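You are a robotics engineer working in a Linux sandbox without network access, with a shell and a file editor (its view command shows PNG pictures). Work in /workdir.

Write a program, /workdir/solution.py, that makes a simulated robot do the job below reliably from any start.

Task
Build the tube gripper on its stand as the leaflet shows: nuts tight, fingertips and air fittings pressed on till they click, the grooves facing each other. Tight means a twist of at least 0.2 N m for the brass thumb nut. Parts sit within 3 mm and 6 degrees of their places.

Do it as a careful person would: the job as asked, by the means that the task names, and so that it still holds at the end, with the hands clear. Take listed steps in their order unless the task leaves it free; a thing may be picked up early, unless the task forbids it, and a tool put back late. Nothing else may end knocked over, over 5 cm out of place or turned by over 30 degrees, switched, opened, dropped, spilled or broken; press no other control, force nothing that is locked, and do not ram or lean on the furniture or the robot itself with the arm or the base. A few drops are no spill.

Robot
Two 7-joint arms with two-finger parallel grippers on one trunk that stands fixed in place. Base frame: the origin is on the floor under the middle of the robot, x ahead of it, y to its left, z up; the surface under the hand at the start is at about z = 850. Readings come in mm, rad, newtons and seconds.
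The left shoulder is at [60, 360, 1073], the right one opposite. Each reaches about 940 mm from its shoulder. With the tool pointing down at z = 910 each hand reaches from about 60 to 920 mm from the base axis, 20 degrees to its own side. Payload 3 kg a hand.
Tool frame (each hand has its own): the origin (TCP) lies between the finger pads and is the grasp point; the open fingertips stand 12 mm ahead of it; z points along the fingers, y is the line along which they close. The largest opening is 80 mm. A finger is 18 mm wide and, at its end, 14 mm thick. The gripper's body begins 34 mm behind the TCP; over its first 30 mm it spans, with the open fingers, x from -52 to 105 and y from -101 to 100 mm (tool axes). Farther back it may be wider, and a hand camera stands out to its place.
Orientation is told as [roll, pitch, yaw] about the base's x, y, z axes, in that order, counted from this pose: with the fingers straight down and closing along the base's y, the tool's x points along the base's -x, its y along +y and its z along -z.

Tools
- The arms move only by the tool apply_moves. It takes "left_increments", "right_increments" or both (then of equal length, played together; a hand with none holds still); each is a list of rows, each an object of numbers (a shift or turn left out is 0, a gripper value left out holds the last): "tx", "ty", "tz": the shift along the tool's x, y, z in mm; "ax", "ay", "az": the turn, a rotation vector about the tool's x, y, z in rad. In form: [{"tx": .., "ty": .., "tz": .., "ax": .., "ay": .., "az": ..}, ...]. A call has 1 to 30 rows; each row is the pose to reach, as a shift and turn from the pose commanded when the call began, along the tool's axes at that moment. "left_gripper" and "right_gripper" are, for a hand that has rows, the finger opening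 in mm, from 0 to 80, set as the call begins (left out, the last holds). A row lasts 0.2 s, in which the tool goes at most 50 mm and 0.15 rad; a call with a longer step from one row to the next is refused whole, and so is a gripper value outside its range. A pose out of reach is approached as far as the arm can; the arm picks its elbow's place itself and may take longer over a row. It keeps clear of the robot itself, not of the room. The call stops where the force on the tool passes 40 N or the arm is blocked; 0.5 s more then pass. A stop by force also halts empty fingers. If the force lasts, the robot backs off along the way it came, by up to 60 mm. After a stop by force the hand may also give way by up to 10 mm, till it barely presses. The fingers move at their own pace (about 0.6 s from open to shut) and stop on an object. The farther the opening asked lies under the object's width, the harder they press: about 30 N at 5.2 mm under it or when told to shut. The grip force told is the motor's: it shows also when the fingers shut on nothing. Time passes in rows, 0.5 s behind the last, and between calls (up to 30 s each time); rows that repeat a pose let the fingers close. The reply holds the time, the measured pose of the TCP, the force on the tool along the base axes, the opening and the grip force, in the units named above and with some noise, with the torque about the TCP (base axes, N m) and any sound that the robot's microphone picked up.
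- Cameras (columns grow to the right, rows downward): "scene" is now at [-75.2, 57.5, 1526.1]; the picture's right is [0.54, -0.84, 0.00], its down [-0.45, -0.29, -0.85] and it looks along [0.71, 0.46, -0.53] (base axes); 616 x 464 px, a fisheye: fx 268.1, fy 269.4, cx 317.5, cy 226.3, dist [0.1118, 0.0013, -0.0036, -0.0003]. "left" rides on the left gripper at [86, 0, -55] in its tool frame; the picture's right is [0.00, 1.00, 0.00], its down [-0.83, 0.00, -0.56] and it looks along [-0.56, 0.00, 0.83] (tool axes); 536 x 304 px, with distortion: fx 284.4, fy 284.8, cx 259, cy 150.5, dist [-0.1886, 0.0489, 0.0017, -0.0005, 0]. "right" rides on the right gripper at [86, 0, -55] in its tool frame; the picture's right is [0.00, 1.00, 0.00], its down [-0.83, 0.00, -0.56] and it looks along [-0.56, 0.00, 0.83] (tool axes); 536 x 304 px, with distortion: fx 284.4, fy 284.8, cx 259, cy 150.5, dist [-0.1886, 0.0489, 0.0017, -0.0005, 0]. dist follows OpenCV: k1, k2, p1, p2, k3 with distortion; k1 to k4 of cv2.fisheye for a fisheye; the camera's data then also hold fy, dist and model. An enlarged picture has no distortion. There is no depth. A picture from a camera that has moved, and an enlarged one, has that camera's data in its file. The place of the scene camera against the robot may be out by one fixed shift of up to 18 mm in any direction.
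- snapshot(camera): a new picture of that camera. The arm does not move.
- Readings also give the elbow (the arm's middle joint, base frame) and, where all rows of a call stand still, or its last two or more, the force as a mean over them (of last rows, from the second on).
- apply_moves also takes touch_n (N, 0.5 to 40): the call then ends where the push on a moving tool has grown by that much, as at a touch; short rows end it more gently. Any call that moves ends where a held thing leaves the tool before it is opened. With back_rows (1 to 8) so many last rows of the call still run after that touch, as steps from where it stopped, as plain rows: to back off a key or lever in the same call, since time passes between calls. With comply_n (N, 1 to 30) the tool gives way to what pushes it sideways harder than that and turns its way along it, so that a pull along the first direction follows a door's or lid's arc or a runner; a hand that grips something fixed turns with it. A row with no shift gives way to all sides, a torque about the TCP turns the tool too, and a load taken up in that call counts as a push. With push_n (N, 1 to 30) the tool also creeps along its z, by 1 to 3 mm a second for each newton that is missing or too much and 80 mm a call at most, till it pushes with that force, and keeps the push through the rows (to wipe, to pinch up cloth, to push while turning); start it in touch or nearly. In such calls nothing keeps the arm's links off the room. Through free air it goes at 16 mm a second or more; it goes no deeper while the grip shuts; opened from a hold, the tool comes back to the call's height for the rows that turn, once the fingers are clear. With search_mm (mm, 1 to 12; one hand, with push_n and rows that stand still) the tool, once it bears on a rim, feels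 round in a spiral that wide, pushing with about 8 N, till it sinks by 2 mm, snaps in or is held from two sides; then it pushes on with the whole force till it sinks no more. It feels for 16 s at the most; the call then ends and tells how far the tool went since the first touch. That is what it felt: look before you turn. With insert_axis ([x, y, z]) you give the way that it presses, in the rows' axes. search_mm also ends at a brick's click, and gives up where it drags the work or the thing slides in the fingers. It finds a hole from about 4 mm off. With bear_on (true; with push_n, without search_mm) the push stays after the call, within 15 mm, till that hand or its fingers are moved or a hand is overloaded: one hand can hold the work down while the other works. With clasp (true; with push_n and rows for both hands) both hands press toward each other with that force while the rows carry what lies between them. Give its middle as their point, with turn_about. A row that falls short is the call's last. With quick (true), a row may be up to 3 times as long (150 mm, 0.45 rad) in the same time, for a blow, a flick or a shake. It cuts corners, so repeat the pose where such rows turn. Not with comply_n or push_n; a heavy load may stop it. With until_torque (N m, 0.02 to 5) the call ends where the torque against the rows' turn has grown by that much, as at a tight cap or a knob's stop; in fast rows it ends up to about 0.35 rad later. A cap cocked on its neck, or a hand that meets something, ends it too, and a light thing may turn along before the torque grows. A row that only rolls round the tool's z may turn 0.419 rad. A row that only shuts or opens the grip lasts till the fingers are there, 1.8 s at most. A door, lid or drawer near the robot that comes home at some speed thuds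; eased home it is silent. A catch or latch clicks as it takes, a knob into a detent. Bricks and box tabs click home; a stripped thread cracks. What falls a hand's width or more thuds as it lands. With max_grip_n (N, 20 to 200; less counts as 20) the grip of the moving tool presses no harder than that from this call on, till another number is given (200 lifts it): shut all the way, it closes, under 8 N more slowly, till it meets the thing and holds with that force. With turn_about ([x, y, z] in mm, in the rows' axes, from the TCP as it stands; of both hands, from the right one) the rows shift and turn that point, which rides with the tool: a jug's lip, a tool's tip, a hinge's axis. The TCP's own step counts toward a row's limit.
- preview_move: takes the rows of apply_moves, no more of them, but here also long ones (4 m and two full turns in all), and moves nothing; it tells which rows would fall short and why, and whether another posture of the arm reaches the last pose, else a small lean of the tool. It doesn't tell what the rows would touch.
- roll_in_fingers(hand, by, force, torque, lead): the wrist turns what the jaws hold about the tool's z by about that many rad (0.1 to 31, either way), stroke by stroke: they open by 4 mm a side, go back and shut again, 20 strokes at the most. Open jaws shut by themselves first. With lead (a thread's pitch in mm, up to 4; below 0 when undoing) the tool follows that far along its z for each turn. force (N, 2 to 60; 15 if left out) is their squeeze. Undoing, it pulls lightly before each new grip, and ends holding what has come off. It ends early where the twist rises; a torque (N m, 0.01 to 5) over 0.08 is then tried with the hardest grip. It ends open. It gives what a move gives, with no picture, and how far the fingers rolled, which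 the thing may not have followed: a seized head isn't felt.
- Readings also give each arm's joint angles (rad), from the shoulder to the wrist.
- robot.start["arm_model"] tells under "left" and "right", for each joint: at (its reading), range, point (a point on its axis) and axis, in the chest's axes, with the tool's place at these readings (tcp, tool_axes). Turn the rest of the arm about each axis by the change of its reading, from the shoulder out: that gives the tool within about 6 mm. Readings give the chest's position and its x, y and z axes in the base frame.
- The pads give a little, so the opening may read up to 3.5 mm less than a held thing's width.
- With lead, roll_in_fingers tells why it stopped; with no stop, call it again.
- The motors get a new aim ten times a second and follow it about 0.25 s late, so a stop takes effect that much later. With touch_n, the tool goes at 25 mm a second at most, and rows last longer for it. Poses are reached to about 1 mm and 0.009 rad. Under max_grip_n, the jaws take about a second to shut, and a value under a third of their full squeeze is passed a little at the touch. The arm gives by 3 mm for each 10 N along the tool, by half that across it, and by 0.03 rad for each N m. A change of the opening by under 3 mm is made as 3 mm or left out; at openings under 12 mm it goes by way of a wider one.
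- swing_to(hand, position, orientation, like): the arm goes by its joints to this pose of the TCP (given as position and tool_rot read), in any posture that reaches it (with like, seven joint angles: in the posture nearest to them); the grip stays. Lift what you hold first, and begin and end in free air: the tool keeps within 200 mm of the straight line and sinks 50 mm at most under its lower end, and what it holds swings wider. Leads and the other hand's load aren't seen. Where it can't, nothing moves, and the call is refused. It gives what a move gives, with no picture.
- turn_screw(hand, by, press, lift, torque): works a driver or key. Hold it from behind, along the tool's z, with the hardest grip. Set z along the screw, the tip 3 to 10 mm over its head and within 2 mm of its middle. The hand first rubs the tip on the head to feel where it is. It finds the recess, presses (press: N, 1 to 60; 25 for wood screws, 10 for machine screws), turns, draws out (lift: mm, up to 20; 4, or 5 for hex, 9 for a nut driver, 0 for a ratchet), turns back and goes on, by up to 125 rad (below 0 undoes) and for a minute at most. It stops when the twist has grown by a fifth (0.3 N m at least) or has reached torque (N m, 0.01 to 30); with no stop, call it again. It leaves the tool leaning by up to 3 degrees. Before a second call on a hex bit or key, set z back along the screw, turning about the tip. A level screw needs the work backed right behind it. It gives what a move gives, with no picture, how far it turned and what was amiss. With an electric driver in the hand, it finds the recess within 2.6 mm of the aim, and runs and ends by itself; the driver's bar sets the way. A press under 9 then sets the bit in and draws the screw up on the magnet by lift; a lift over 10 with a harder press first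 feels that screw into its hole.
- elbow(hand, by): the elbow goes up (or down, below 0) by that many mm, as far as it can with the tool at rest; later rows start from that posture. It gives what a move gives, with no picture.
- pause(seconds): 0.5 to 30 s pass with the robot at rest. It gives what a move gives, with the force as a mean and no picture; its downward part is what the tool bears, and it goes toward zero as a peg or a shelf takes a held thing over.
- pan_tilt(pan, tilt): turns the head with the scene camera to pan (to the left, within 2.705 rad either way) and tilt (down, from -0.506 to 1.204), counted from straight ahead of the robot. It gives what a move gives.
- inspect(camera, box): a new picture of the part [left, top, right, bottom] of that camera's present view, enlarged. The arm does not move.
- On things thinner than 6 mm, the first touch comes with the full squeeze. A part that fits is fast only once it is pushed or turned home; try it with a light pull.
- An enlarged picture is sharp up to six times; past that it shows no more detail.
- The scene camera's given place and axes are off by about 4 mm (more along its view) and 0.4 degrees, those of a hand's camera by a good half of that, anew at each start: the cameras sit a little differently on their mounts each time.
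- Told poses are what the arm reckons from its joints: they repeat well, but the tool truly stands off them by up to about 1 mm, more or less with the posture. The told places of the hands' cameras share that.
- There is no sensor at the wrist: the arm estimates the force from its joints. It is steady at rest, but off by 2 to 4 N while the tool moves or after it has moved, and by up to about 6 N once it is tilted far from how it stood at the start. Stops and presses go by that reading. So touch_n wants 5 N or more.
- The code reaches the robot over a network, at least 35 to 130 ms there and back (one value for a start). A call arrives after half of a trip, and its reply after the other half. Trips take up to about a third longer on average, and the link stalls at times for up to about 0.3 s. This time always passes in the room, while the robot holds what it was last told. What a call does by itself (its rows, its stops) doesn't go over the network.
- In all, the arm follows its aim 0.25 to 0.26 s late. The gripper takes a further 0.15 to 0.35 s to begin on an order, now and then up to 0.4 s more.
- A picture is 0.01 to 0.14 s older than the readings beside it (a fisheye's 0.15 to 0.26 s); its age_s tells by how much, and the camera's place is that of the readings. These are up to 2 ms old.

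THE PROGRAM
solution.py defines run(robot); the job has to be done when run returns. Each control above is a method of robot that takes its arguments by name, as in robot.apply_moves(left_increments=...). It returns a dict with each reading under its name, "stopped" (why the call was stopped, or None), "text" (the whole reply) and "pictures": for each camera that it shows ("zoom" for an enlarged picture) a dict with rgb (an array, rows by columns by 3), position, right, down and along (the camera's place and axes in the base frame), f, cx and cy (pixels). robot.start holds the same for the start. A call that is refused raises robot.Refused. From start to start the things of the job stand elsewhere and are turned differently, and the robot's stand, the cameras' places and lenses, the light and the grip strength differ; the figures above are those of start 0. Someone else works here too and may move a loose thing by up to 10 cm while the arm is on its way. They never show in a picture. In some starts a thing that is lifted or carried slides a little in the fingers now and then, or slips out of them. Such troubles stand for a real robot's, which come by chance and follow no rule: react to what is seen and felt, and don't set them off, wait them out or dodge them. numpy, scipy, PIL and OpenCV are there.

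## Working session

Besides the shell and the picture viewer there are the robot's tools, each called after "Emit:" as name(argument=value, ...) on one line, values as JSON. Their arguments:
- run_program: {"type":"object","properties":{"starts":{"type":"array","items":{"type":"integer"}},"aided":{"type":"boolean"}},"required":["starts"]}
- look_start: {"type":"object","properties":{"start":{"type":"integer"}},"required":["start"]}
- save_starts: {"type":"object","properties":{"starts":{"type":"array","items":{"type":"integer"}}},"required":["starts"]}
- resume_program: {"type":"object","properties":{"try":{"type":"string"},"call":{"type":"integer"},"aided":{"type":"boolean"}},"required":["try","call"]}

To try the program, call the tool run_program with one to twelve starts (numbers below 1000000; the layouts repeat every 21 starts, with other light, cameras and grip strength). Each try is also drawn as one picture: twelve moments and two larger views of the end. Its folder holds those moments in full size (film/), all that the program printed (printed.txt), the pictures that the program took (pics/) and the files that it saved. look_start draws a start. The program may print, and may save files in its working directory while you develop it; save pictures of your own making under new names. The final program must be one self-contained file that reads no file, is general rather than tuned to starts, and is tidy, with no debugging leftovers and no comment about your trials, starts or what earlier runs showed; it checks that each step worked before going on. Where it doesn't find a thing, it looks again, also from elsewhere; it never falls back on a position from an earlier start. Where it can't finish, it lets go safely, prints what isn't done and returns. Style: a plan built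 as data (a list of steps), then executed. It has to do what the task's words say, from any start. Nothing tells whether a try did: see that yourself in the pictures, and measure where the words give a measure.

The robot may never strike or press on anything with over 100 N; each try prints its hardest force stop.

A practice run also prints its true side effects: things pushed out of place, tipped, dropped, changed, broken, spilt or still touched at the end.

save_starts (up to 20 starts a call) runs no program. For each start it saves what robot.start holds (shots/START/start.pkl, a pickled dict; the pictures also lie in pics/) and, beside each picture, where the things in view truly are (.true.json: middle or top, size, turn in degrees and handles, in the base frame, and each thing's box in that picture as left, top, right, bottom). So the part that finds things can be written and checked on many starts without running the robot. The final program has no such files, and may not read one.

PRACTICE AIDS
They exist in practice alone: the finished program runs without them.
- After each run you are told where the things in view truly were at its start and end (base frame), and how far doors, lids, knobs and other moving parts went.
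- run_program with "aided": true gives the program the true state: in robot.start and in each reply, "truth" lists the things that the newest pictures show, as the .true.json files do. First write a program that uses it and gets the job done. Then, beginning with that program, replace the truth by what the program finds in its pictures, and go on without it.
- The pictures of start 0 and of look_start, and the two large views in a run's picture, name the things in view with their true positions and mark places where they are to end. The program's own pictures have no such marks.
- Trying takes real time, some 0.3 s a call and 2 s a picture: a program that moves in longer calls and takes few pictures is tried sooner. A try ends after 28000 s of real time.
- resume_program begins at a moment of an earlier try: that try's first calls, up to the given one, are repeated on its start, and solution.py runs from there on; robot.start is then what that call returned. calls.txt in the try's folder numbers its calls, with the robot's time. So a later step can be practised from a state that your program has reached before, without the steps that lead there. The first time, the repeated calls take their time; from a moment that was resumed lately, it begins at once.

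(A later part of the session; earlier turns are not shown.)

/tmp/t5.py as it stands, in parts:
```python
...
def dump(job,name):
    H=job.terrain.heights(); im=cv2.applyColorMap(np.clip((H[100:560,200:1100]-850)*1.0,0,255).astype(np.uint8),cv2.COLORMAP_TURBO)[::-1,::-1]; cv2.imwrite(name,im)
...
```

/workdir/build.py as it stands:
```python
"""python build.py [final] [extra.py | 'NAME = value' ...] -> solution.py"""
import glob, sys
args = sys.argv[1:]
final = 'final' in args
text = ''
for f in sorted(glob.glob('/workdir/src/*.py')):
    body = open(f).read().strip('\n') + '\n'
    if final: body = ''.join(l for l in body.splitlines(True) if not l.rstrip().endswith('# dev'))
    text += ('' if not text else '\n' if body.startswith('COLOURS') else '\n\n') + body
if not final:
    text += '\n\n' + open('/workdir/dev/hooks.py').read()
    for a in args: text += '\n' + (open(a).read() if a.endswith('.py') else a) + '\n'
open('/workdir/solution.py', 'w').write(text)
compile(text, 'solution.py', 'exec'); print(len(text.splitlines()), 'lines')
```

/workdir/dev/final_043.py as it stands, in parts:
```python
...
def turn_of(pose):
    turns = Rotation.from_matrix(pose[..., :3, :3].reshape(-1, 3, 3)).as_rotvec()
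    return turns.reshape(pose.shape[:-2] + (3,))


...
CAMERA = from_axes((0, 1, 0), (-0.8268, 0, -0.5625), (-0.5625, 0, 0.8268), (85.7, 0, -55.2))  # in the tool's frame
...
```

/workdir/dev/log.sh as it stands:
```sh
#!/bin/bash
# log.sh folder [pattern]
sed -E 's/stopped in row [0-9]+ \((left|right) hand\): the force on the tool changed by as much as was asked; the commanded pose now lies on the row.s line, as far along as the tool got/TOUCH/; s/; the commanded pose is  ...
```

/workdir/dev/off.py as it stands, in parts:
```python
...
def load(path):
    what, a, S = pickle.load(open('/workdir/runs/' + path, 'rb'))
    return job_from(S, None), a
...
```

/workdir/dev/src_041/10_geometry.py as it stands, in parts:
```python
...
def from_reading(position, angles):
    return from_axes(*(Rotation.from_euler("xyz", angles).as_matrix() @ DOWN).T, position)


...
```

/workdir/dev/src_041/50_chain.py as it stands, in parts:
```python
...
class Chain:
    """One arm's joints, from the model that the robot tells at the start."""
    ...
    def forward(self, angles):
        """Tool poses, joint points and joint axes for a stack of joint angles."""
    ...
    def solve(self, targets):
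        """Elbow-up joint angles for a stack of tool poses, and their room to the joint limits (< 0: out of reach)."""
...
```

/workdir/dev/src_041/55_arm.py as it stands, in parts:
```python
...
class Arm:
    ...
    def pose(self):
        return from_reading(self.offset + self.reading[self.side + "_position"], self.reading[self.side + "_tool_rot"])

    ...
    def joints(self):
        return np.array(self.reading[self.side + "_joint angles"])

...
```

View /tmp/m.png

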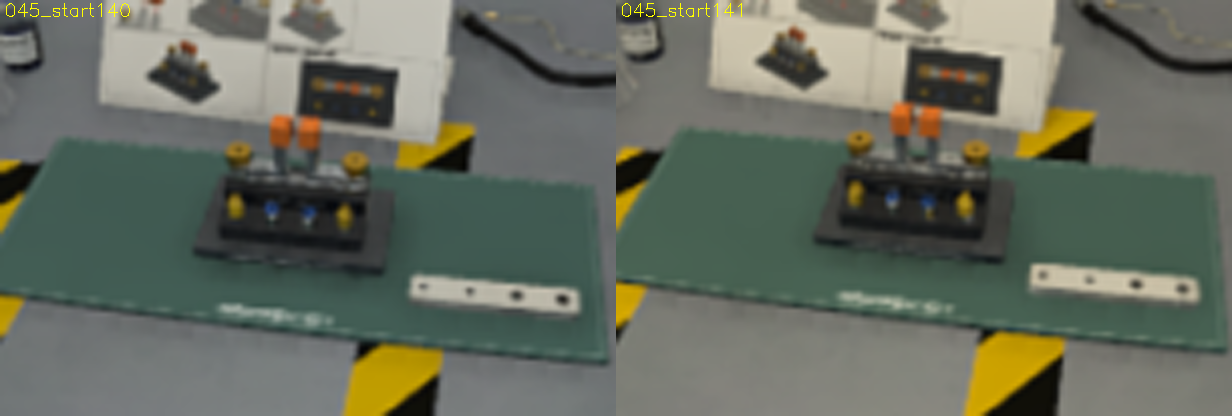

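```bash
cd /workdir; W=175 dev/log.sh 045_start148 | awk '$1>=268 && $1<=425' | grep -v swung | head -48; cd runs/045_start148; python - <<'EOF'
import cv2, glob, numpy as np
f=[x for x in sorted(glob.glob('fits/*.jpg')) if 280<=int(x[5:9])<=425 and ('work' in x or '_in' in x)]
print(f)
ims=[cv2.imread(x) for x in f]
tiles=[i[:,k:k+536] for i in ims for k in range(0,i.shape[1],536)][:9]
while len(tiles)%3: tiles.append(np.zeros_like(tiles[0]))
cv2.imwrite('/tmp/m.png',np.vstack([np.hstack(tiles[i:i+3]) for i in range(0,len(tiles),3)]))
EOF
```

```text
 274 431s ===== body on the stand
 274 431s likely gripper body [(0.69, [737.0, 354.0]), (0.22, [568.0, 226.0]), (0.2, [874.0, 408.0]), (0.15, [705.0, 322.0])]
 283 447s examine left gripper body 0.80 score 496 at [735.4 355.5 885.1] up [-0. -0.01 1. ] low 851.8
 283 447s move left final width 42.5 tcp in part [-0. 16. 34.] pick [0. -147.] put [0. -90.] to [659. 107. 876.] up [0. 0. 1.] cpu 114 mem 187
 286 456s pregrasp gripper body 0.83 score 448 at [734.9 355.7 885.7] up [0.01 -0.01 1. ] low 852.1 d [-0.49 0.24 1.38] [-0.2 0.2 0. ] deg
 291 464s descent None [0.26 0.07 0.88] gap 44.1 42.5
 295 470s work 0.12 score -75 at [661. 106.2 873.5] up [0. -0. 1.] low 859.7 d [-1.75 -1.08 -0. ] [-0. 0. -0.4] deg UNSURE
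 295 470s PUT BACK True
 299 477s in hand gripper body 0.84 score 297 col 0.73 at [735.5 356.2 899.3] up [-0. -0.01 1. ] low 865.7 d [-0.08 0.05 -0.32] [0.1 0. 0.2] deg
 312 497s examine left 0.82 score 265 at [662.1 110.7 866.8] up [-0.01 -0.01 1. ] low 851.3
 322 512s examine left gripper body 0.79 score 492 at [736.3 355. 885.3] up [0. -0.01 1. ] low 852.0
 322 512s move left final width 42.5 tcp in part [-0. 16. 34.] pick [-0. -148.] put [0. -90.] to [658. 111. 876.] up [0. 0. 1.] cpu 123 mem 187
 325 521s pregrasp gripper body 0.82 score 437 at [735.7 354.4 885.7] up [0. -0.01 1. ] low 852.1 d [-0.62 -0.54 1.43] [-0.1 0.2 -0. ] deg
 330 529s descent None [-0.34 0.67 -0.22] gap 44.1 42.5
 334 535s work 0.17 score -63 at [662.4 112.7 873.9] up [0. 0. 1.] low 860.2 d [0.44 1.91 0.42] [-0. -0. 0.2] deg UNSURE
 334 535s PUT BACK True
 338 541s in hand gripper body 0.83 score 306 col 0.73 at [735.9 354.5 899.7] up [0. -0.01 1. ] low 866.1 d [-0.71 -0.48 -0.05] [0.1 0.1 -0. ] deg
 351 561s examine left 0.83 score 274 at [662.2 110.6 866.8] up [-0.02 -0.01 1. ] low 851.2
 361 576s examine left gripper body 0.80 score 495 at [737.2 355.1 885.5] up [0. -0.01 1. ] low 852.3
 361 576s move left final width 42.5 tcp in part [-0. 16. 34.] pick [-0. -148.] put [0. -90.] to [659. 111. 876.] up [0. 0. 1.] cpu 132 mem 187
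 364 585s pregrasp gripper body 0.82 score 437 at [736.6 354.5 885.7] up [0. -0.01 1. ] low 852.2 d [-0.63 -0.56 1.52] [-0.1 0.2 -0. ] deg
 369 592s descent None [-0.18 -0.28 0.38] gap 44.1 42.5
 373 598s work 0.18 score -60 at [662.8 112.3 873.5] up [0. -0. 1.] low 859.7 d [0.66 1.47 -0.06] [-0. 0. -0.2] deg UNSURE
 373 598s PUT BACK True
 377 605s in hand gripper body 0.83 score 293 col 0.73 at [737.2 355.3 900.3] up [-0. -0.01 1. ] low 866.6 d [-0.31 -0.16 0.46] [0.2 0.2 0.2] deg
 390 624s examine left 0.83 score 273 at [662.1 110.5 866.6] up [-0.01 -0.01 1. ] low 851.1
 400 639s examine left gripper body 0.80 score 497 at [738.4 355.4 885.5] up [0. -0. 1.] low 852.2
 400 639s move left rest width 42.5 tcp in part [-0. 16. 34.] pick [-0. -148.] put [0. -90.] to [417. -290. 851.] up [0. 0. 1.] cpu 141 mem 189
 403 648s pregrasp gripper body 0.79 score 408 at [737.7 354.9 885.7] up [0.01 -0.01 1. ] low 852.1 d [-0.63 -0.56 1.45] [-0.1 0.3 -0. ] deg
 408 656s descent None [-0.52 0.53 -0.22] gap 44.1 42.5
 413 668s in hand gripper body 0.87 score 336 at [418.2 -290. 899.7] up [0. 0. 1.] low 866.5 d [-0.02 -0.42 -0.05] [0.1 -0. -0.1] deg
['fits/0295_work.jpg', 'fits/0299_in.jpg', 'fits/0334_work.jpg', 'fits/0338_in.jpg', 'fits/0373_work.jpg', 'fits/0377_in.jpg', 'fits/0413_in.jpg']
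```

View /tmp/m.png

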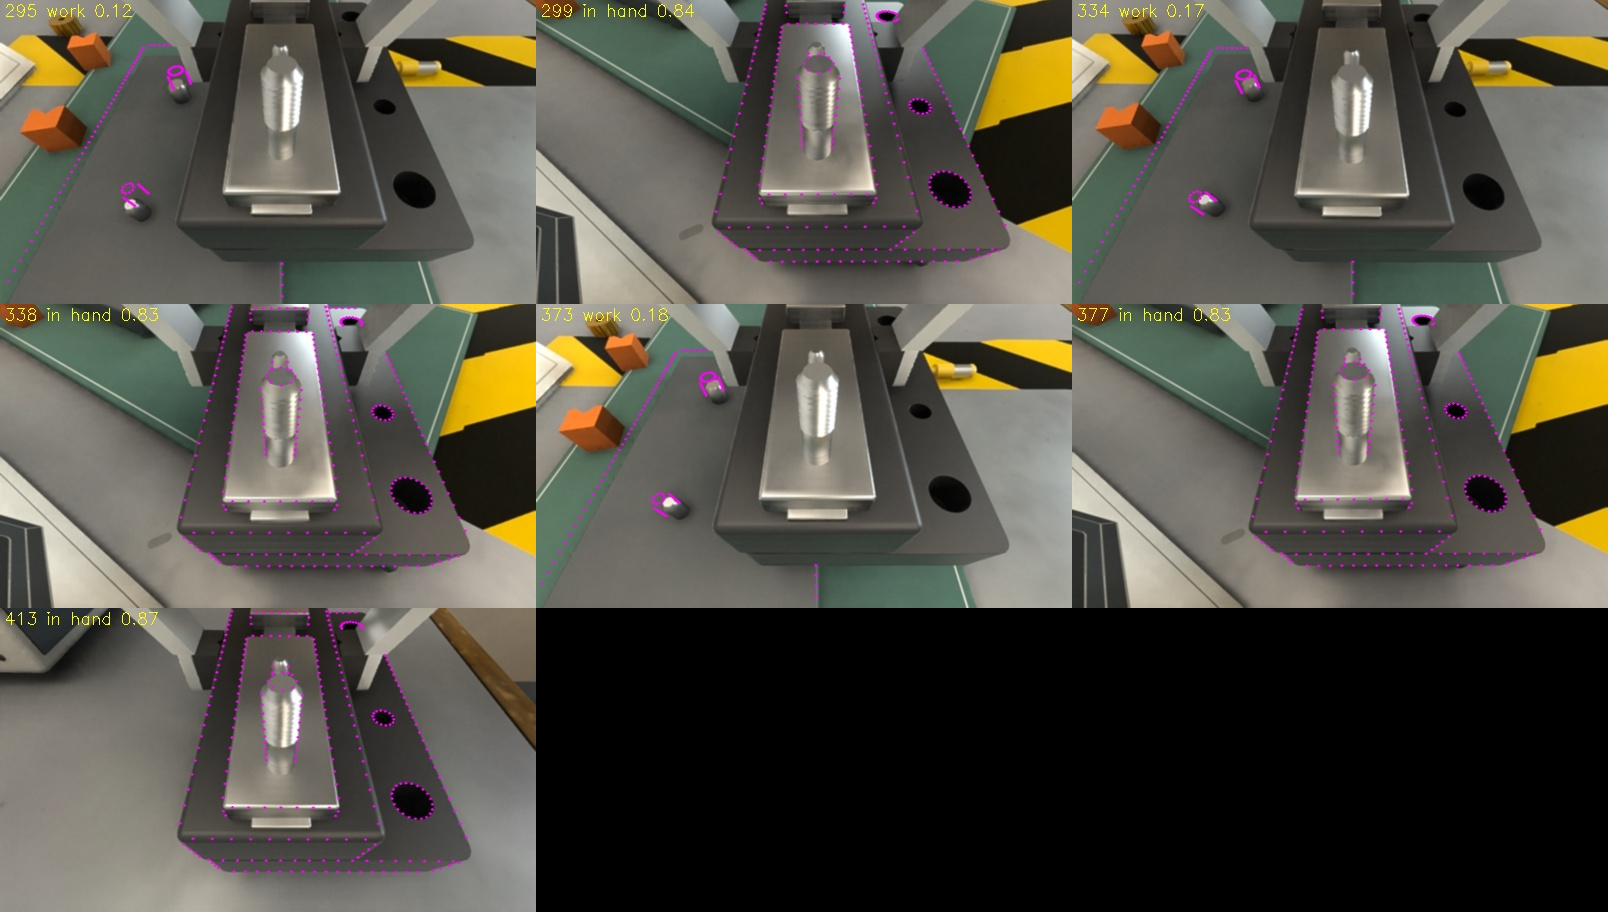

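```bash
cd /workdir; W=170 dev/log.sh 045_start148 "calibrate|survey|examine" | grep -v UNSURE | cut -c1-125 | head -32; grep -h calibrate runs/04[0125]_*/log.txt | awk '{printf "%.2f ", $NF}' | tr ' ' '\n' | sort -n | tr '\n' ' '; cat > /tmp/a6.py <<'EOF'
import sys, glob; sys.path.insert(0,'/workdir/dev')
from off import *
rows=[]
for d in sorted(glob.glob('/workdir/runs/04[0125]_*')+glob.glob('/workdir/runs/03[678]_*')):
    s=sorted(glob.glob(d+'/state/*_step.pkl'))
    if not s: continue
    what,a,S=pickle.load(open(s[0],'rb'))
    for A in S['arms']:
        c=A['correction']; rows.append((d.split('/')[-1],A['side'],(CAMERA[:3,:3]@c[:3,3]).round(1),np.degrees(turn_of(c)).round(2)))
rows.sort(key=lambda r:-norm(r[2]))
for r in rows[:10]: print(r)
print(len(rows), np.array([r[2] for r in rows]).std(0), np.array([r[2] for r in rows]).mean(0))
print([r for r in rows if r[0]=='045_start148'])
EOF
python build.py >/dev/null; python /tmp/a6.py; cp dev/final_043.py /tmp/final_043.py
```

```text
 7 6s calibrate 0.94
 10 9s calibrate 0.92
 91 91s survey [652.58 109.2 858.99] -0.8 109162
 103 114s examine left 0.85 score 282 at [662.8 107.2 872.6] up [-0.01 0. 1. ] low 858.2
 120 172s examine right thumb nut 0.75 score 49 col 0.84 at [835.4 -66. 858.9] up [-0.01 -0.01 1. ] low 850.8
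 163 240s examine right thumb nut 0.75 score 50 col 0.84 at [835.4 -66. 859.1] up [-0. 0.01 1. ] low 851.0
 184 275s examine left fingertip 0.96 score 79 at [756.2 87.1 872.4] up [-0. -0.01 1. ] low 861.3
 205 312s examine right fingertip 0.97 score 87 at [773. -0.1 869.9] up [0. 0. 1.] low 858.8
 227 349s examine left jaw sensor 0.88 score 57 col 0.93 at [536.8 68.9 880.3] up [0. 0. 1.] low 858.8
 267 421s examine left jaw sensor 0.85 score 60 at [481.5 11.7 858.5] up [1. -0. 0.05] low 851.5
 283 447s examine left gripper body 0.80 score 496 at [735.4 355.5 885.1] up [-0. -0.01 1. ] low 851.8
 312 497s examine left 0.82 score 265 at [662.1 110.7 866.8] up [-0.01 -0.01 1. ] low 851.3
 322 512s examine left gripper body 0.79 score 492 at [736.3 355. 885.3] up [0. -0.01 1. ] low 852.0
 351 561s examine left 0.83 score 274 at [662.2 110.6 866.8] up [-0.02 -0.01 1. ] low 851.2
 361 576s examine left gripper body 0.80 score 495 at [737.2 355.1 885.5] up [0. -0.01 1. ] low 852.3
 390 624s examine left 0.83 score 273 at [662.1 110.5 866.6] up [-0.01 -0.01 1. ] low 851.1
 400 639s examine left gripper body 0.80 score 497 at [738.4 355.4 885.5] up [0. -0. 1.] low 852.2
 432 702s examine right gripper body 0.79 score 517 at [415.6 -290.9 882.5] up [0. 0. 1.] low 849.4
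 468 783s examine left finger 0.84 score 153 at [491.9 349.1 859.6] up [-0. -1. -0.] low 850.8
 496 842s examine right finger 0.83 score 148 at [423.3 -75.7 877.5] up [0. 0.01 1. ] low 850.4
 529 918s examine left finger 0.78 score 130 at [586.5 242.1 886. ] up [0. -0. 1.] low 858.9
 564 977s examine right thumb nut 0.77 score 53 col 0.92 at [639.3 -72.4 867.3] up [0. -0. 1.] low 859.3
 736 1232s examine right thumb nut 0.74 score 48 col 0.88 at [835.3 -66.1 859.6] up [-0.02 0. 1. ] low 851.5
 775 1299s examine right thumb nut 0.72 score 60 col 0.96 at [479.6 -14. 859.3] up [-0. -0. -1.] low 851.3
 812 1369s examine right thumb nut 0.84 score 60 col 0.82 at [434.1 -61.6 864.8] up [0.99 0.15 0.01] low 852.3
 847 1436s examine right thumb nut 0.77 score 53 at [419.4 -53.5 859.2] up [0.02 0.01 1. ] low 851.1
1019 1688s examine right fingertip 0.97 score 86 at [773.1 -0.2 870. ] up [0. 0. 1.] low 858.9
1063 1766s examine left fingertip 0.96 score 80 at [756.8 87.6 871.9] up [-0. -0.01 1. ] low 860.8
1095 1825s examine right fingertip 0.93 score 81 at [439.1 -59. 861.9] up [0. 0. 1.] low 850.9
1144 1911s examine right air fitting 0.89 score 59 col 0.89 at [566.8 -187. 865.6] up [1. -0.01 -0.02] low 858.5
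1169 1951s examine right air fitting 0.88 score 55 col 0.97 at [417.9 -48.2 857.6] up [1. 0.01 -0.02] low 850.5
1217 2035s examine right air fitting 0.84 score 50 col 0.81 at [594.6 -249.7 857.6] up [1. -0. -0.02] low 850.4
0.77 0.77 0.77 0.77 0.78 0.78 0.78 0.79 0.79 0.79 0.79 0.80 0.80 0.80 0.80 0.81 0.81 0.81 0.81 0.81 0.81 0.82 0.82 0.82 0.82 0.82 0.82 0.82 0.82 0.82 0.82 0.83 0.83 0.83 0.83 0.84 0.84 0.84 0.84 0.85 0.85 0.85 0.85 0.85 0.85 0.85 0.86 0.86 0.86 0.86 0.86 0.86 0.87 0.87 0.87 0.88 0.88 0.88 0.88 0.88 0.89 0.89 0.89 0.89 0.89 0.89 0.90 0.90 0.91 0.91 0.91 0.91 0.91 0.92 0.92 0.92 0.93 0.93 0.94 0.95 ('036_start66', 'right', array([-5. ,  0.6,  6.5]), array([-0.01, -0.03, -0.08]))
('045_start141', 'right', array([-2.3, -0.8,  7.5]), array([-0.01, -0.03, -0.05]))
('045_start142', 'left', array([-2.7, -0.2,  6.4]), array([-0.02, -0.01, -0.04]))
('041_start107', 'left', array([-3.8,  2. ,  5.3]), array([-0.02, -0.02, -0.05]))
('036_start76', 'left', array([-3.4,  1.9,  5.5]), array([-0.02,  0.01,  0.02]))
('038_start112', 'right', array([-4. ,  0.7,  5.3]), array([-0.02,  0.03,  0.08]))
('041_start111', 'left', array([ 6. , -0.3, -2.8]), array([-0.02,  0.  ,  0.01]))
('041_start109', 'right', array([-4. , -0.9,  4.7]), array([-0.01,  0.05,  0.11]))
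('036_start71', 'left', array([-5.4,  0.3,  2.7]), array([-0.02,  0.  ,  0.01]))
('042_start122', 'left', array([-3.3, -1.3,  4.8]), array([-0.01, -0.01, -0.01]))
140 [1.95 1.47 2.34] [-0.73 -0.08  0.74]
[('045_start148', 'left', array([-0.6,  0.7,  2.1]), array([-0.02,  0.  ,  0.  ])), ('045_start148', 'right', array([-1.1,  1.6, -0.5]), array([-0.02, -0.02, -0.05]))]
```

```bash
cd /workdir; W=175 dev/log.sh 045_start148 | awk '($1>=255 && $1<=283) || ($1>=413 && $1<=470)' | cut -c1-170; cd runs/045_start148; python - <<'EOF'
import cv2, glob, numpy as np
f=['fits/0103_examine.jpg','fits/0312_examine.jpg','fits/0283_examine.jpg']
cv2.imwrite('/tmp/m.png',cv2.resize(np.vstack([cv2.imread(x) for x in f]),None,fx=1.4,fy=1.4))
EOF
```

```text
 256 405s swung right [-0.2 -0.58 -0.07 2.3 -0.04 1.42 -0.26]
 267 421s examine left jaw sensor 0.85 score 60 at [481.5 11.7 858.5] up [1. -0. 0.05] low 851.5
 267 421s future cost 0.55
 267 421s future cost 0.55
 274 431s ===== body on the stand
 274 431s likely gripper body [(0.69, [737.0, 354.0]), (0.22, [568.0, 226.0]), (0.2, [874.0, 408.0]), (0.15, [705.0, 322.0])]
 283 447s examine left gripper body 0.80 score 496 at [735.4 355.5 885.1] up [-0. -0.01 1. ] low 851.8
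 283 447s move left final width 42.5 tcp in part [-0. 16. 34.] pick [0. -147.] put [0. -90.] to [659. 107. 876.] up [0. 0. 1.] cpu 114 mem 187
 413 668s in hand gripper body 0.87 score 336 at [418.2 -290. 899.7] up [0. 0. 1.] low 866.5 d [-0.02 -0.42 -0.05] [0.1 -0. -0.1] deg
 421 687s swung left [-0.2 -0.58 -0.08 2.3 -0.04 1.42 -0.25]
 432 702s examine right gripper body 0.79 score 517 at [415.6 -290.9 882.5] up [0. 0. 1.] low 849.4
 432 702s move right final width 42.5 tcp in part [0. 16. 34.] pick [0. 88.] put [0. 90.] to [658. 111. 876.] up [0. 0. 1.] cpu 146 mem 191
 436 712s pregrasp gripper body 0.86 score 475 at [416.3 -291.1 883.7] up [0. 0. 1.] low 850.5 d [0.64 -0.14 -0.4 ] [-0.1 0. -0. ] deg
 441 720s descent None [-0.1 0.21 0.41] gap 44.1 42.5
 445 727s work 0.79 score 104 at [663.1 110. 872.9] up [-0. 0. 1.] low 859.1 d [1.15 -0.71 -0.64] [0. -0. -0.6] deg
 447 729s in hand gripper body 0.86 score 340 at [660.3 110.3 933.5] up [0. 0. 1.] low 900.1 d [0.09 0.94 0.05] [-0.2 -0.1 0. ] deg
 447 729s room 22.16
 451 734s lower TOUCH [0.53 -0.08 13.82] [0.1, -0.4, -4.3]
 452 737s search [-0.87 0.42 1.12] | stopped in row 3 (right hand): it sank and bears again, or is held from two sides
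 455 740s work 0.71 score 109 at [661.8 111.5 872.8] up [-0. -0. 1.] low 859.0 d [-1.33 1.49 -0.09] [-0. 0. -0.1] deg
 455 740s seat gripper body 0.67 score 274 at [658.7 111.3 907.2] up [-0. -0.01 1. ] low 873.5 d [0.21 -0.27 -0.6 ] [0.2 0.7 0.2] deg
 455 740s ===== right finger
 455 740s likely finger [(0.86, [491.0, 351.0]), (0.73, [585.0, 244.0]), (0.72, [492.0, 350.0]), (0.31, [944.0, 529.0])]
 468 783s examine left finger 0.84 score 153 at [491.9 349.1 859.6] up [-0. -1. -0.] low 850.8
 468 783s move right rest width 10 tcp in part [5. -8.2 36.8] pick [-25. 21.] put [55. 135.] to [444. -57. 853.] up [0. -0.18 0.98] cpu 176 mem 194
```

View /tmp/m.png

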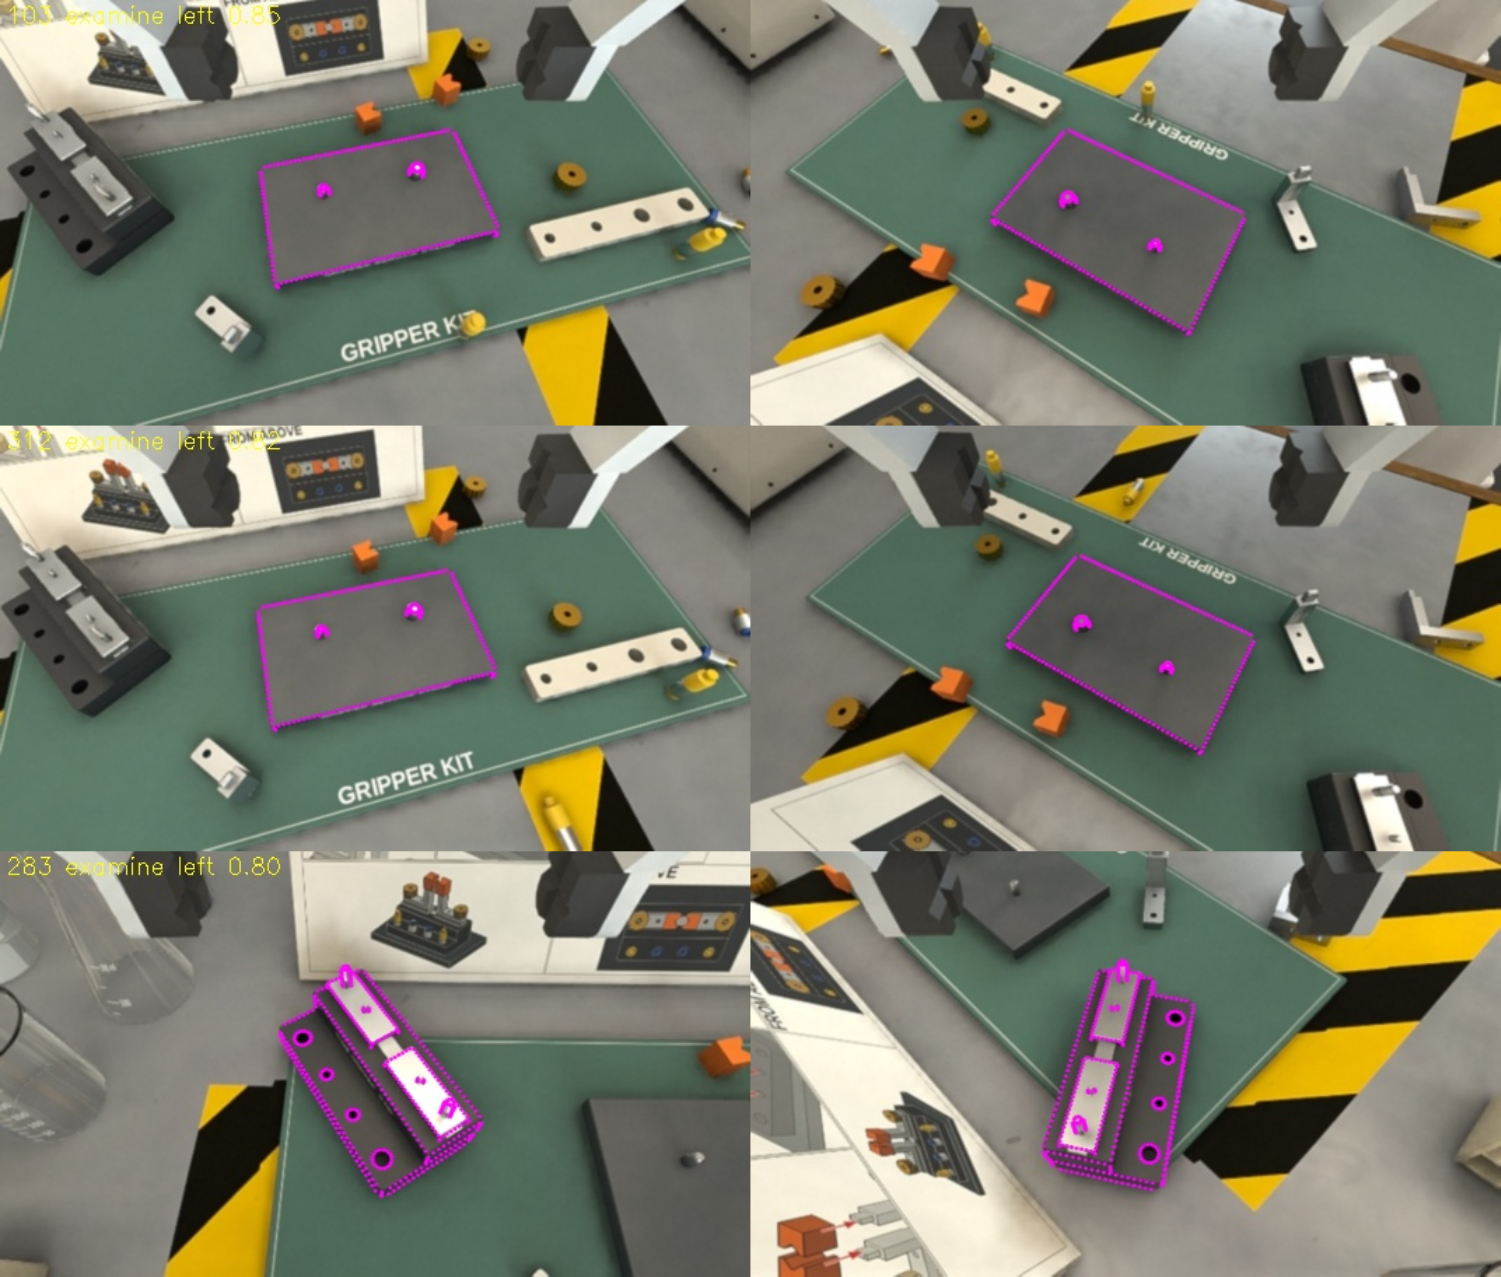

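```bash
cd /workdir; cat > /tmp/a7.py <<'EOF'
import sys, glob, json; sys.path.insert(0,'/workdir/dev')
from off import *
for s in sorted(glob.glob('/workdir/runs/045_start148/state/*.pkl'))[:9]:
    job,a=load(s[len('/workdir/runs/'):]); A=job.arms[0]
    print(s[-14:], A.joints, 'easy', A.chain.solve(A.pose[None])[0][0], 'off', A.offset, 'fk', (A.chain.forward(A.joints[None])[0][0]-A.pose)[:3,3], A.reading['chest position'], A.reading['left_wrist_force'], A.reading['left_elbow'])
EOF
python /tmp/a7.py; grep -n "offset" -r dev/*.md 2>/dev/null | head; python - <<'EOF'
import glob, json, numpy as np
for j in sorted(glob.glob('/workdir/runs/045_start148/pics/*_zoom.json'), key=lambda s:int(s.split('/')[-1].split('_')[0])):
    n=int(j.split('/')[-1].split('_')[0])
    if 100<=n<=115 or 270<=n<=330:
        c=json.load(open(j)); print(n,c['position'],c['along'],c['f'],c['age_s'])
EOF
```

```text
/0103_step.pkl [-0.19  0.48  0.66  1.48 -0.39  1.24 -2.09] easy [ 0.28  0.39  0.06  1.5  -0.11  1.19 -2.24] off [-1.13 -0.24 -0.18] fk [ 0.75  0.03 -0.14] [-0.2, 0.3, 1073.1] [-0.9, 0.4, 0.6] [269.0, 348.1, 1324.0]
/0127_step.pkl [-0.2  -0.58 -0.07  2.3  -0.04  1.42 -0.25] easy [-0.2  -0.59 -0.07  2.3  -0.04  1.42 -0.25] off [-1.13 -0.24 -0.18] fk [ 1.2   0.12 -0.19] [-0.1, 0.2, 1073.1] [-0.8, 0.4, 1.2] [-44.9, 345.2, 1382.1]
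/0170_step.pkl [-0.58 -0.6   0.22  2.3   0.13  1.42 -0.42] easy [-0.2  -0.59 -0.07  2.31 -0.04  1.42 -0.26] off [-0.92 -0.47 -0.36] fk [1.09 1.34 0.74] [0.0, 0.2, 1073.1] [0.0, 0.5, 0.5] [-23.0, 283.1, 1378.9]
/0192_step.pkl [ 0.15  0.71  0.47  0.95 -0.21  1.56  1.31] easy [0.37 0.67 0.07 0.97 0.05 1.55 1.21] off [-0.99 -0.03 -0.32] fk [ 1.17  0.8  -0.39] [0.0, 0.2, 1073.1] [-1.9, 0.7, 0.5] [312.9, 284.1, 1264.0]
/0212_step.pkl [-0.41 -0.58  0.09  2.29  0.05  1.43 -0.34] easy [-0.2  -0.58 -0.07  2.3  -0.04  1.42 -0.25] off [-0.99 -0.03 -0.32] fk [ 1.16 -0.25  0.71] [-0.2, 0.2, 1073.1] [-0.9, -0.5, 1.0] [-32.0, 313.0, 1383.1]
/0274_step.pkl [-1.4   0.23  2.17  2.09 -0.18  1.28  0.32] easy [ 0.53 -0.13  0.17  2.09  0.03  1.27  0.16] off [-0.77 -0.35 -0.32] fk [0.48 0.63 0.47] [0.0, 0.2, 1073.1] [-2.3, 0.3, 1.1] [131.1, 375.0, 1390.9]
/0450_over.pkl [-0.2  -0.58 -0.08  2.3  -0.04  1.42 -0.25] easy [-0.2  -0.59 -0.07  2.3  -0.04  1.42 -0.25] off [-1.01 -0.51 -0.03] fk [ 0.85  0.9  -0.62] [-0.1, 0.2, 1073.1] [-1.0, -0.8, -0.4] [-43.9, 345.0, 1381.9]
/0455_step.pkl [-0.2  -0.58 -0.08  2.3  -0.04  1.42 -0.25] easy [-0.2  -0.59 -0.07  2.3  -0.04  1.42 -0.25] off [-1.01 -0.51 -0.03] fk [ 0.85  0.9  -0.62] [-0.1, 0.2, 1073.1] [-1.0, -0.8, -0.4] [-43.9, 345.0, 1381.9]
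/0512_over.pkl [-0.36 -0.57  0.05  2.29  0.03  1.42 -0.33] easy [-0.2  -0.58 -0.07  2.3  -0.04  1.42 -0.26] off [-0.95 -0.36 -0.44] fk [1.4  0.17 1.1 ] [-0.1, 0.2, 1073.1] [-0.5, 0.1, -0.8] [-34.1, 320.0, 1382.8]
100 [381.4, -95.7, 1203.7] [0.148, 0.0015, -0.9889] 367.1 0.043
102 [381.6, -35.3, 1203.9] [0.1474, -0.0046, -0.989] 360.4 0.048
104 [428.3, -95.7, 1210.4] [0.1479, 0.0046, -0.989] 367.1 0.049
111 [505.6, 148.4, 1153.6] [0.4628, -0.1241, -0.8778] 259.5 0.039
112 [505.6, 148.4, 1153.7] [0.4628, -0.1241, -0.8777] 232.6 0.032
114 [511.8, 172.4, 1153.6] [0.463, -0.1244, -0.8776] 232.6 0.024
278 [378.8, -68.4, 1041.5] [0.3356, 0.3363, -0.88] 778.6 0.028
279 [378.8, -68.4, 1041.5] [0.3356, 0.3364, -0.88] 327.9 0.021
281 [361.5, -51.2, 1041.1] [0.3356, 0.3361, -0.88] 321.6 0.047
283 [391.4, -56.7, 1050.8] [0.3355, 0.3362, -0.88] 321.5 0.029
285 [544.6, 0.3, 1041.8] [-0.4779, -0.0007, -0.8784] 777.8 0.032
295 [382.3, 60.6, 1035.8] [0.4142, -0.2359, -0.8791] 770.3 0.055
296 [382.3, 60.6, 1035.8] [0.4142, -0.2359, -0.8791] 325.4 0.038
298 [394.6, 82.7, 1035.3] [0.4127, -0.2385, -0.8791] 317.9 0.03
300 [397.8, 52.2, 1044.7] [0.4124, -0.2376, -0.8795] 319.8 0.056
302 [560.7, 35.2, 1036.1] [-0.4652, -0.1225, -0.8767] 770.3 0.042
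306 [340.0, 93.4, 1156.3] [0.4187, -0.2402, -0.8758] 290.3 0.05
308 [362.4, 132.1, 1156.5] [0.4174, -0.2408, -0.8763] 286.8 0.032
310 [367.7, 76.8, 1173.7] [0.418, -0.2403, -0.876] 286.6 0.04
312 [599.9, 355.2, 1145.2] [0.4696, 0.004, -0.8829] 305.4 0.034
313 [599.9, 355.1, 1145.2] [0.4696, 0.004, -0.8829] 245.3 0.028
315 [599.0, 379.6, 1145.4] [0.4691, 0.0035, -0.8832] 245.9 0.043
317 [617.5, 355.7, 1154.5] [0.469, 0.0041, -0.8832] 244.8 0.036
319 [833.8, 451.3, 1144.7] [-0.333, -0.336, -0.881] 304.4 0.024
323 [816.7, 388.0, 992.1] [-0.4806, -0.2968, -0.8252] 232.6 0.051
```

```bash
cd /workdir; cat > /tmp/a8.py <<'EOF'
import sys, glob; sys.path.insert(0,'/workdir/dev')
from off import *
rows=[]
for d in sorted(glob.glob('/workdir/runs/04[0125]_*')+glob.glob('/workdir/runs/03[678]_*')):
    for s in sorted(glob.glob(d+'/state/*.pkl')):
        what,a,S=pickle.load(open(s,'rb'))
        for A in S['arms']:
            q=np.array(A['reading'][A['side']+'_joint angles']); ch=Chain.__new__(Chain); vars(ch).update(A['chain'])
            pose=from_reading(A['reading'][A['side']+'_position'],A['reading'][A['side']+'_tool_rot'])
            if norm((pose-A['home'])[:3,3])<30: continue
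            e=ch.solve(pose[None])[0][0]
            rows.append((s[len('/workdir/runs/'):],A['side'],q,e,pose[:3,3]))
pickle.dump(rows,open('/tmp/a8.pkl','wb'))
q=np.array([r[2] for r in rows]); e=np.array([r[3] for r in rows])
print(len(rows)); print('|j3|',np.histogram(np.abs(q[:,2]),np.arange(0,3.1,.25))[0]); print('dj1',np.histogram(np.abs(q-e)[:,0],np.arange(0,3.1,.25))[0]); print('dmax',np.histogram(np.abs(q-e).max(1),np.arange(0,3.1,.25))[0])
for r in rows:
    if abs(r[2][2]-r[3][2])>1.2: print(r[0],r[1],r[2],r[3],r[4].round())
EOF
time python /tmp/a8.py; W=170 dev/log.sh 045_start62 | awk '($1>=195 && $1<=385) || ($1>=945 && $1<=1080)' | grep -v swung | cut -c1-165
```

```text
1713
|j3| [520 633 397 133  27   0   0   0   2   1   0   0]
dj1 [874 664 140  32   0   0   0   1   1   0   1   0]
dmax [674 635 307  88   6   0   0   0   2   0   1   0]
042_start120/state/0955_over.pkl right [-1.41 -1.03  2.11  1.71  0.52  0.41  0.72] [ 0.78  0.64  0.08  1.66 -1.08  0.62  1.67] [579. 178. 924.]
042_start120/state/0975_step.pkl right [-1.83 -0.83  2.44  1.36  0.41  0.98 -2.52] [ 0.72  0.71  0.13  1.36 -0.29  0.96 -2.17] [595. 178. 958.]
045_start148/state/0274_step.pkl left [-1.4   0.23  2.17  2.09 -0.18  1.28  0.32] [ 0.53 -0.13  0.17  2.09  0.03  1.27  0.15] [ 438.   37. 1111.]
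 197 317s lower None [-0.2 -0.05 0.04] [1.3, 0.6, 3.0]
 200 320s work 0.76 score 201 at [666.8 108.9 901.2] up [0. 0. 1.] low 860.3 d [0.57 0.36 0.85] [0. -0. 0.1] deg
 200 320s seat finger 0.83 score 86 at [679.3 70.1 950.1] up [0. -0. 1.] low 923.0 d [-0.08 -0.06 0.2 ] [-0.1 0.1 0.1] deg
 200 320s ===== left finger
 200 320s likely finger [(0.41, [662.0, -227.0]), (0.32, [970.0, -185.0]), (0.3, [709.0, 132.0]), (0.28, [866.0, 119.0])]
 213 360s examine right finger 0.53 score 45 at [683.4 -223.3 857.9] up [-0.06 0.95 -0.3 ] low 846.2 UNSURE
 213 360s likely finger [(0.43, [602.0, -227.0]), (0.32, [970.0, -185.0]), (0.32, [638.0, -219.0]), (0.3, [709.0, 132.0])]
 222 398s examine right finger 0.45 score 17 at [622.9 -220.8 865.2] up [-0.01 0.94 0.35] low 847.7 UNSURE
 222 398s likely finger [(0.41, [664.0, -227.0]), (0.32, [970.0, -185.0]), (0.31, [602.0, -210.0]), (0.3, [709.0, 132.0])]
 233 438s examine right finger 0.51 score 31 at [1030.1 -196.4 852.5] up [-0.06 1. 0.03] low 841.5 UNSURE
 243 450s examine right finger 0.65 score 69 at [1007.6 -224.7 855.7] up [0.06 0.8 -0.6 ] low 834.8
 243 450s NO MOVE
 261 482s likely finger [(0.38, [704.0, -96.0]), (0.32, [772.0, 54.0]), (0.3, [663.0, -231.0]), (0.26, [550.0, -19.0])]
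 273 526s examine right finger 0.25 score -35 at [715.7 -118.5 892.5] up [0.42 -0.09 -0.9 ] low 857.6 UNSURE
 273 526s likely finger [(0.38, [774.0, -347.0]), (0.32, [603.0, -226.0]), (0.31, [761.0, -156.0]), (0.3, [663.0, -230.0])]
 284 568s examine right finger 0.38 score -5 at [760.6 -356.3 871. ] up [0. -0.74 -0.68] low 849.8 UNSURE
 366 665s survey [658.53 110.44 859. ] -0.04 106855
 366 665s likely finger [(0.43, [536.0, 375.0]), (0.26, [664.0, -228.0]), (0.26, [706.0, -98.0]), (0.25, [806.0, -388.0])]
 379 706s examine left finger 0.88 score 151 at [528.5 376. 884.3] up [0.27 -0.18 0.95] low 849.9
 379 706s move left rest width 18 tcp in part [5.7 0. 31.9] pick [11. 31.] put [20. -135.] to [443. 60. 851.] up [0. 0. 1.] cpu 309 mem 215
 383 724s pregrasp finger 0.80 score 107 at [528.5 376.4 884.9] up [0.27 -0.18 0.95] low 850.5 d [-0.06 0.37 -0.48] [-0.1 -0.1 -0.1] deg
 945 1596s ===== left air fitting
 945 1596s likely air fitting [(0.32, [665.0, -208.0]), (0.15, [604.0, -206.0]), (0.13, [863.0, 80.0]), (0.06, [801.0, -9.0])]
 956 1615s examine right air fitting 0.49 score 9 col 0.02 at [662.4 -209.6 856.7] up [0.98 -0.15 0.12] low 849.4 UNSURE
 956 1615s likely air fitting [(0.38, [665.0, -235.0]), (0.34, [606.0, -231.0]), (0.22, [666.0, -207.0]), (0.13, [863.0, 80.0])]
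 965 1632s examine right air fitting 0.54 score 16 col 0.40 at [662.6 -233.9 856.8] up [1. 0. 0.07] low 849.6 UNSURE
 965 1632s likely air fitting [(0.49, [662.0, -221.0]), (0.13, [863.0, 80.0]), (0.06, [801.0, -9.0]), (0.04, [839.0, -29.0])]
 979 1663s examine left air fitting 0.40 score 0 col 0.01 at [865. 88.2 862.8] up [-0.29 -0.12 0.95] low 848.7 UNSURE
 979 1663s likely air fitting [(0.49, [662.0, -221.0]), (0.08, [809.0, -14.0]), (0.03, [870.0, -65.0]), (0.01, [601.0, -234.0])]
1063 1758s survey [658.07 109.44 859. ] 0.06 114115
1063 1758s likely air fitting [(0.56, [582.0, 21.0]), (0.55, [582.0, 21.0]), (0.38, [659.0, -233.0]), (0.32, [603.0, -235.0])]
1078 1787s examine left air fitting 0.86 score 52 col 0.90 at [581.9 19.2 866. ] up [1. 0.01 -0.01] low 858.9
1078 1787s move right rest width 14 tcp in part [-9. 0. 12.] pick [1. 66.] put [0. 45.] to [443. -10. 858.] up [-1. -0. 0.] cpu 413 mem 215
real	1m4.019s
user	0m17.919s
sys	0m5.571s
```

```bash
cd /workdir; ls; md5sum solution.py dev/final_043.py; wc -l solution.py dev/final_043.py src/*; df -h . | tail -1
```

```text
build.py
dev
pics
runs
shots
solution.py
src
start0
149c8f3dfefc75ac01c77a5749fd7336  solution.py
786ef88d99e7a2923f3194e63306c70f  dev/final_043.py
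  1990 solution.py
  1875 dev/final_043.py
    18 src/00_head.py
    74 src/10_geometry.py
    12 src/15_consts.py
    69 src/20_view.py
    48 src/25_stereo.py
   107 src/30_shape.py
   107 src/32_models.py
   133 src/40_fit.py
    61 src/50_chain.py
   124 src/55_arm.py
   127 src/60_terrain.py
   132 src/62_kinds.py
   150 src/64_planner.py
   297 src/70_scout.py
   426 src/80_job.py
  5750 total
/dev/vda        252G   47G   35G  58% /
```

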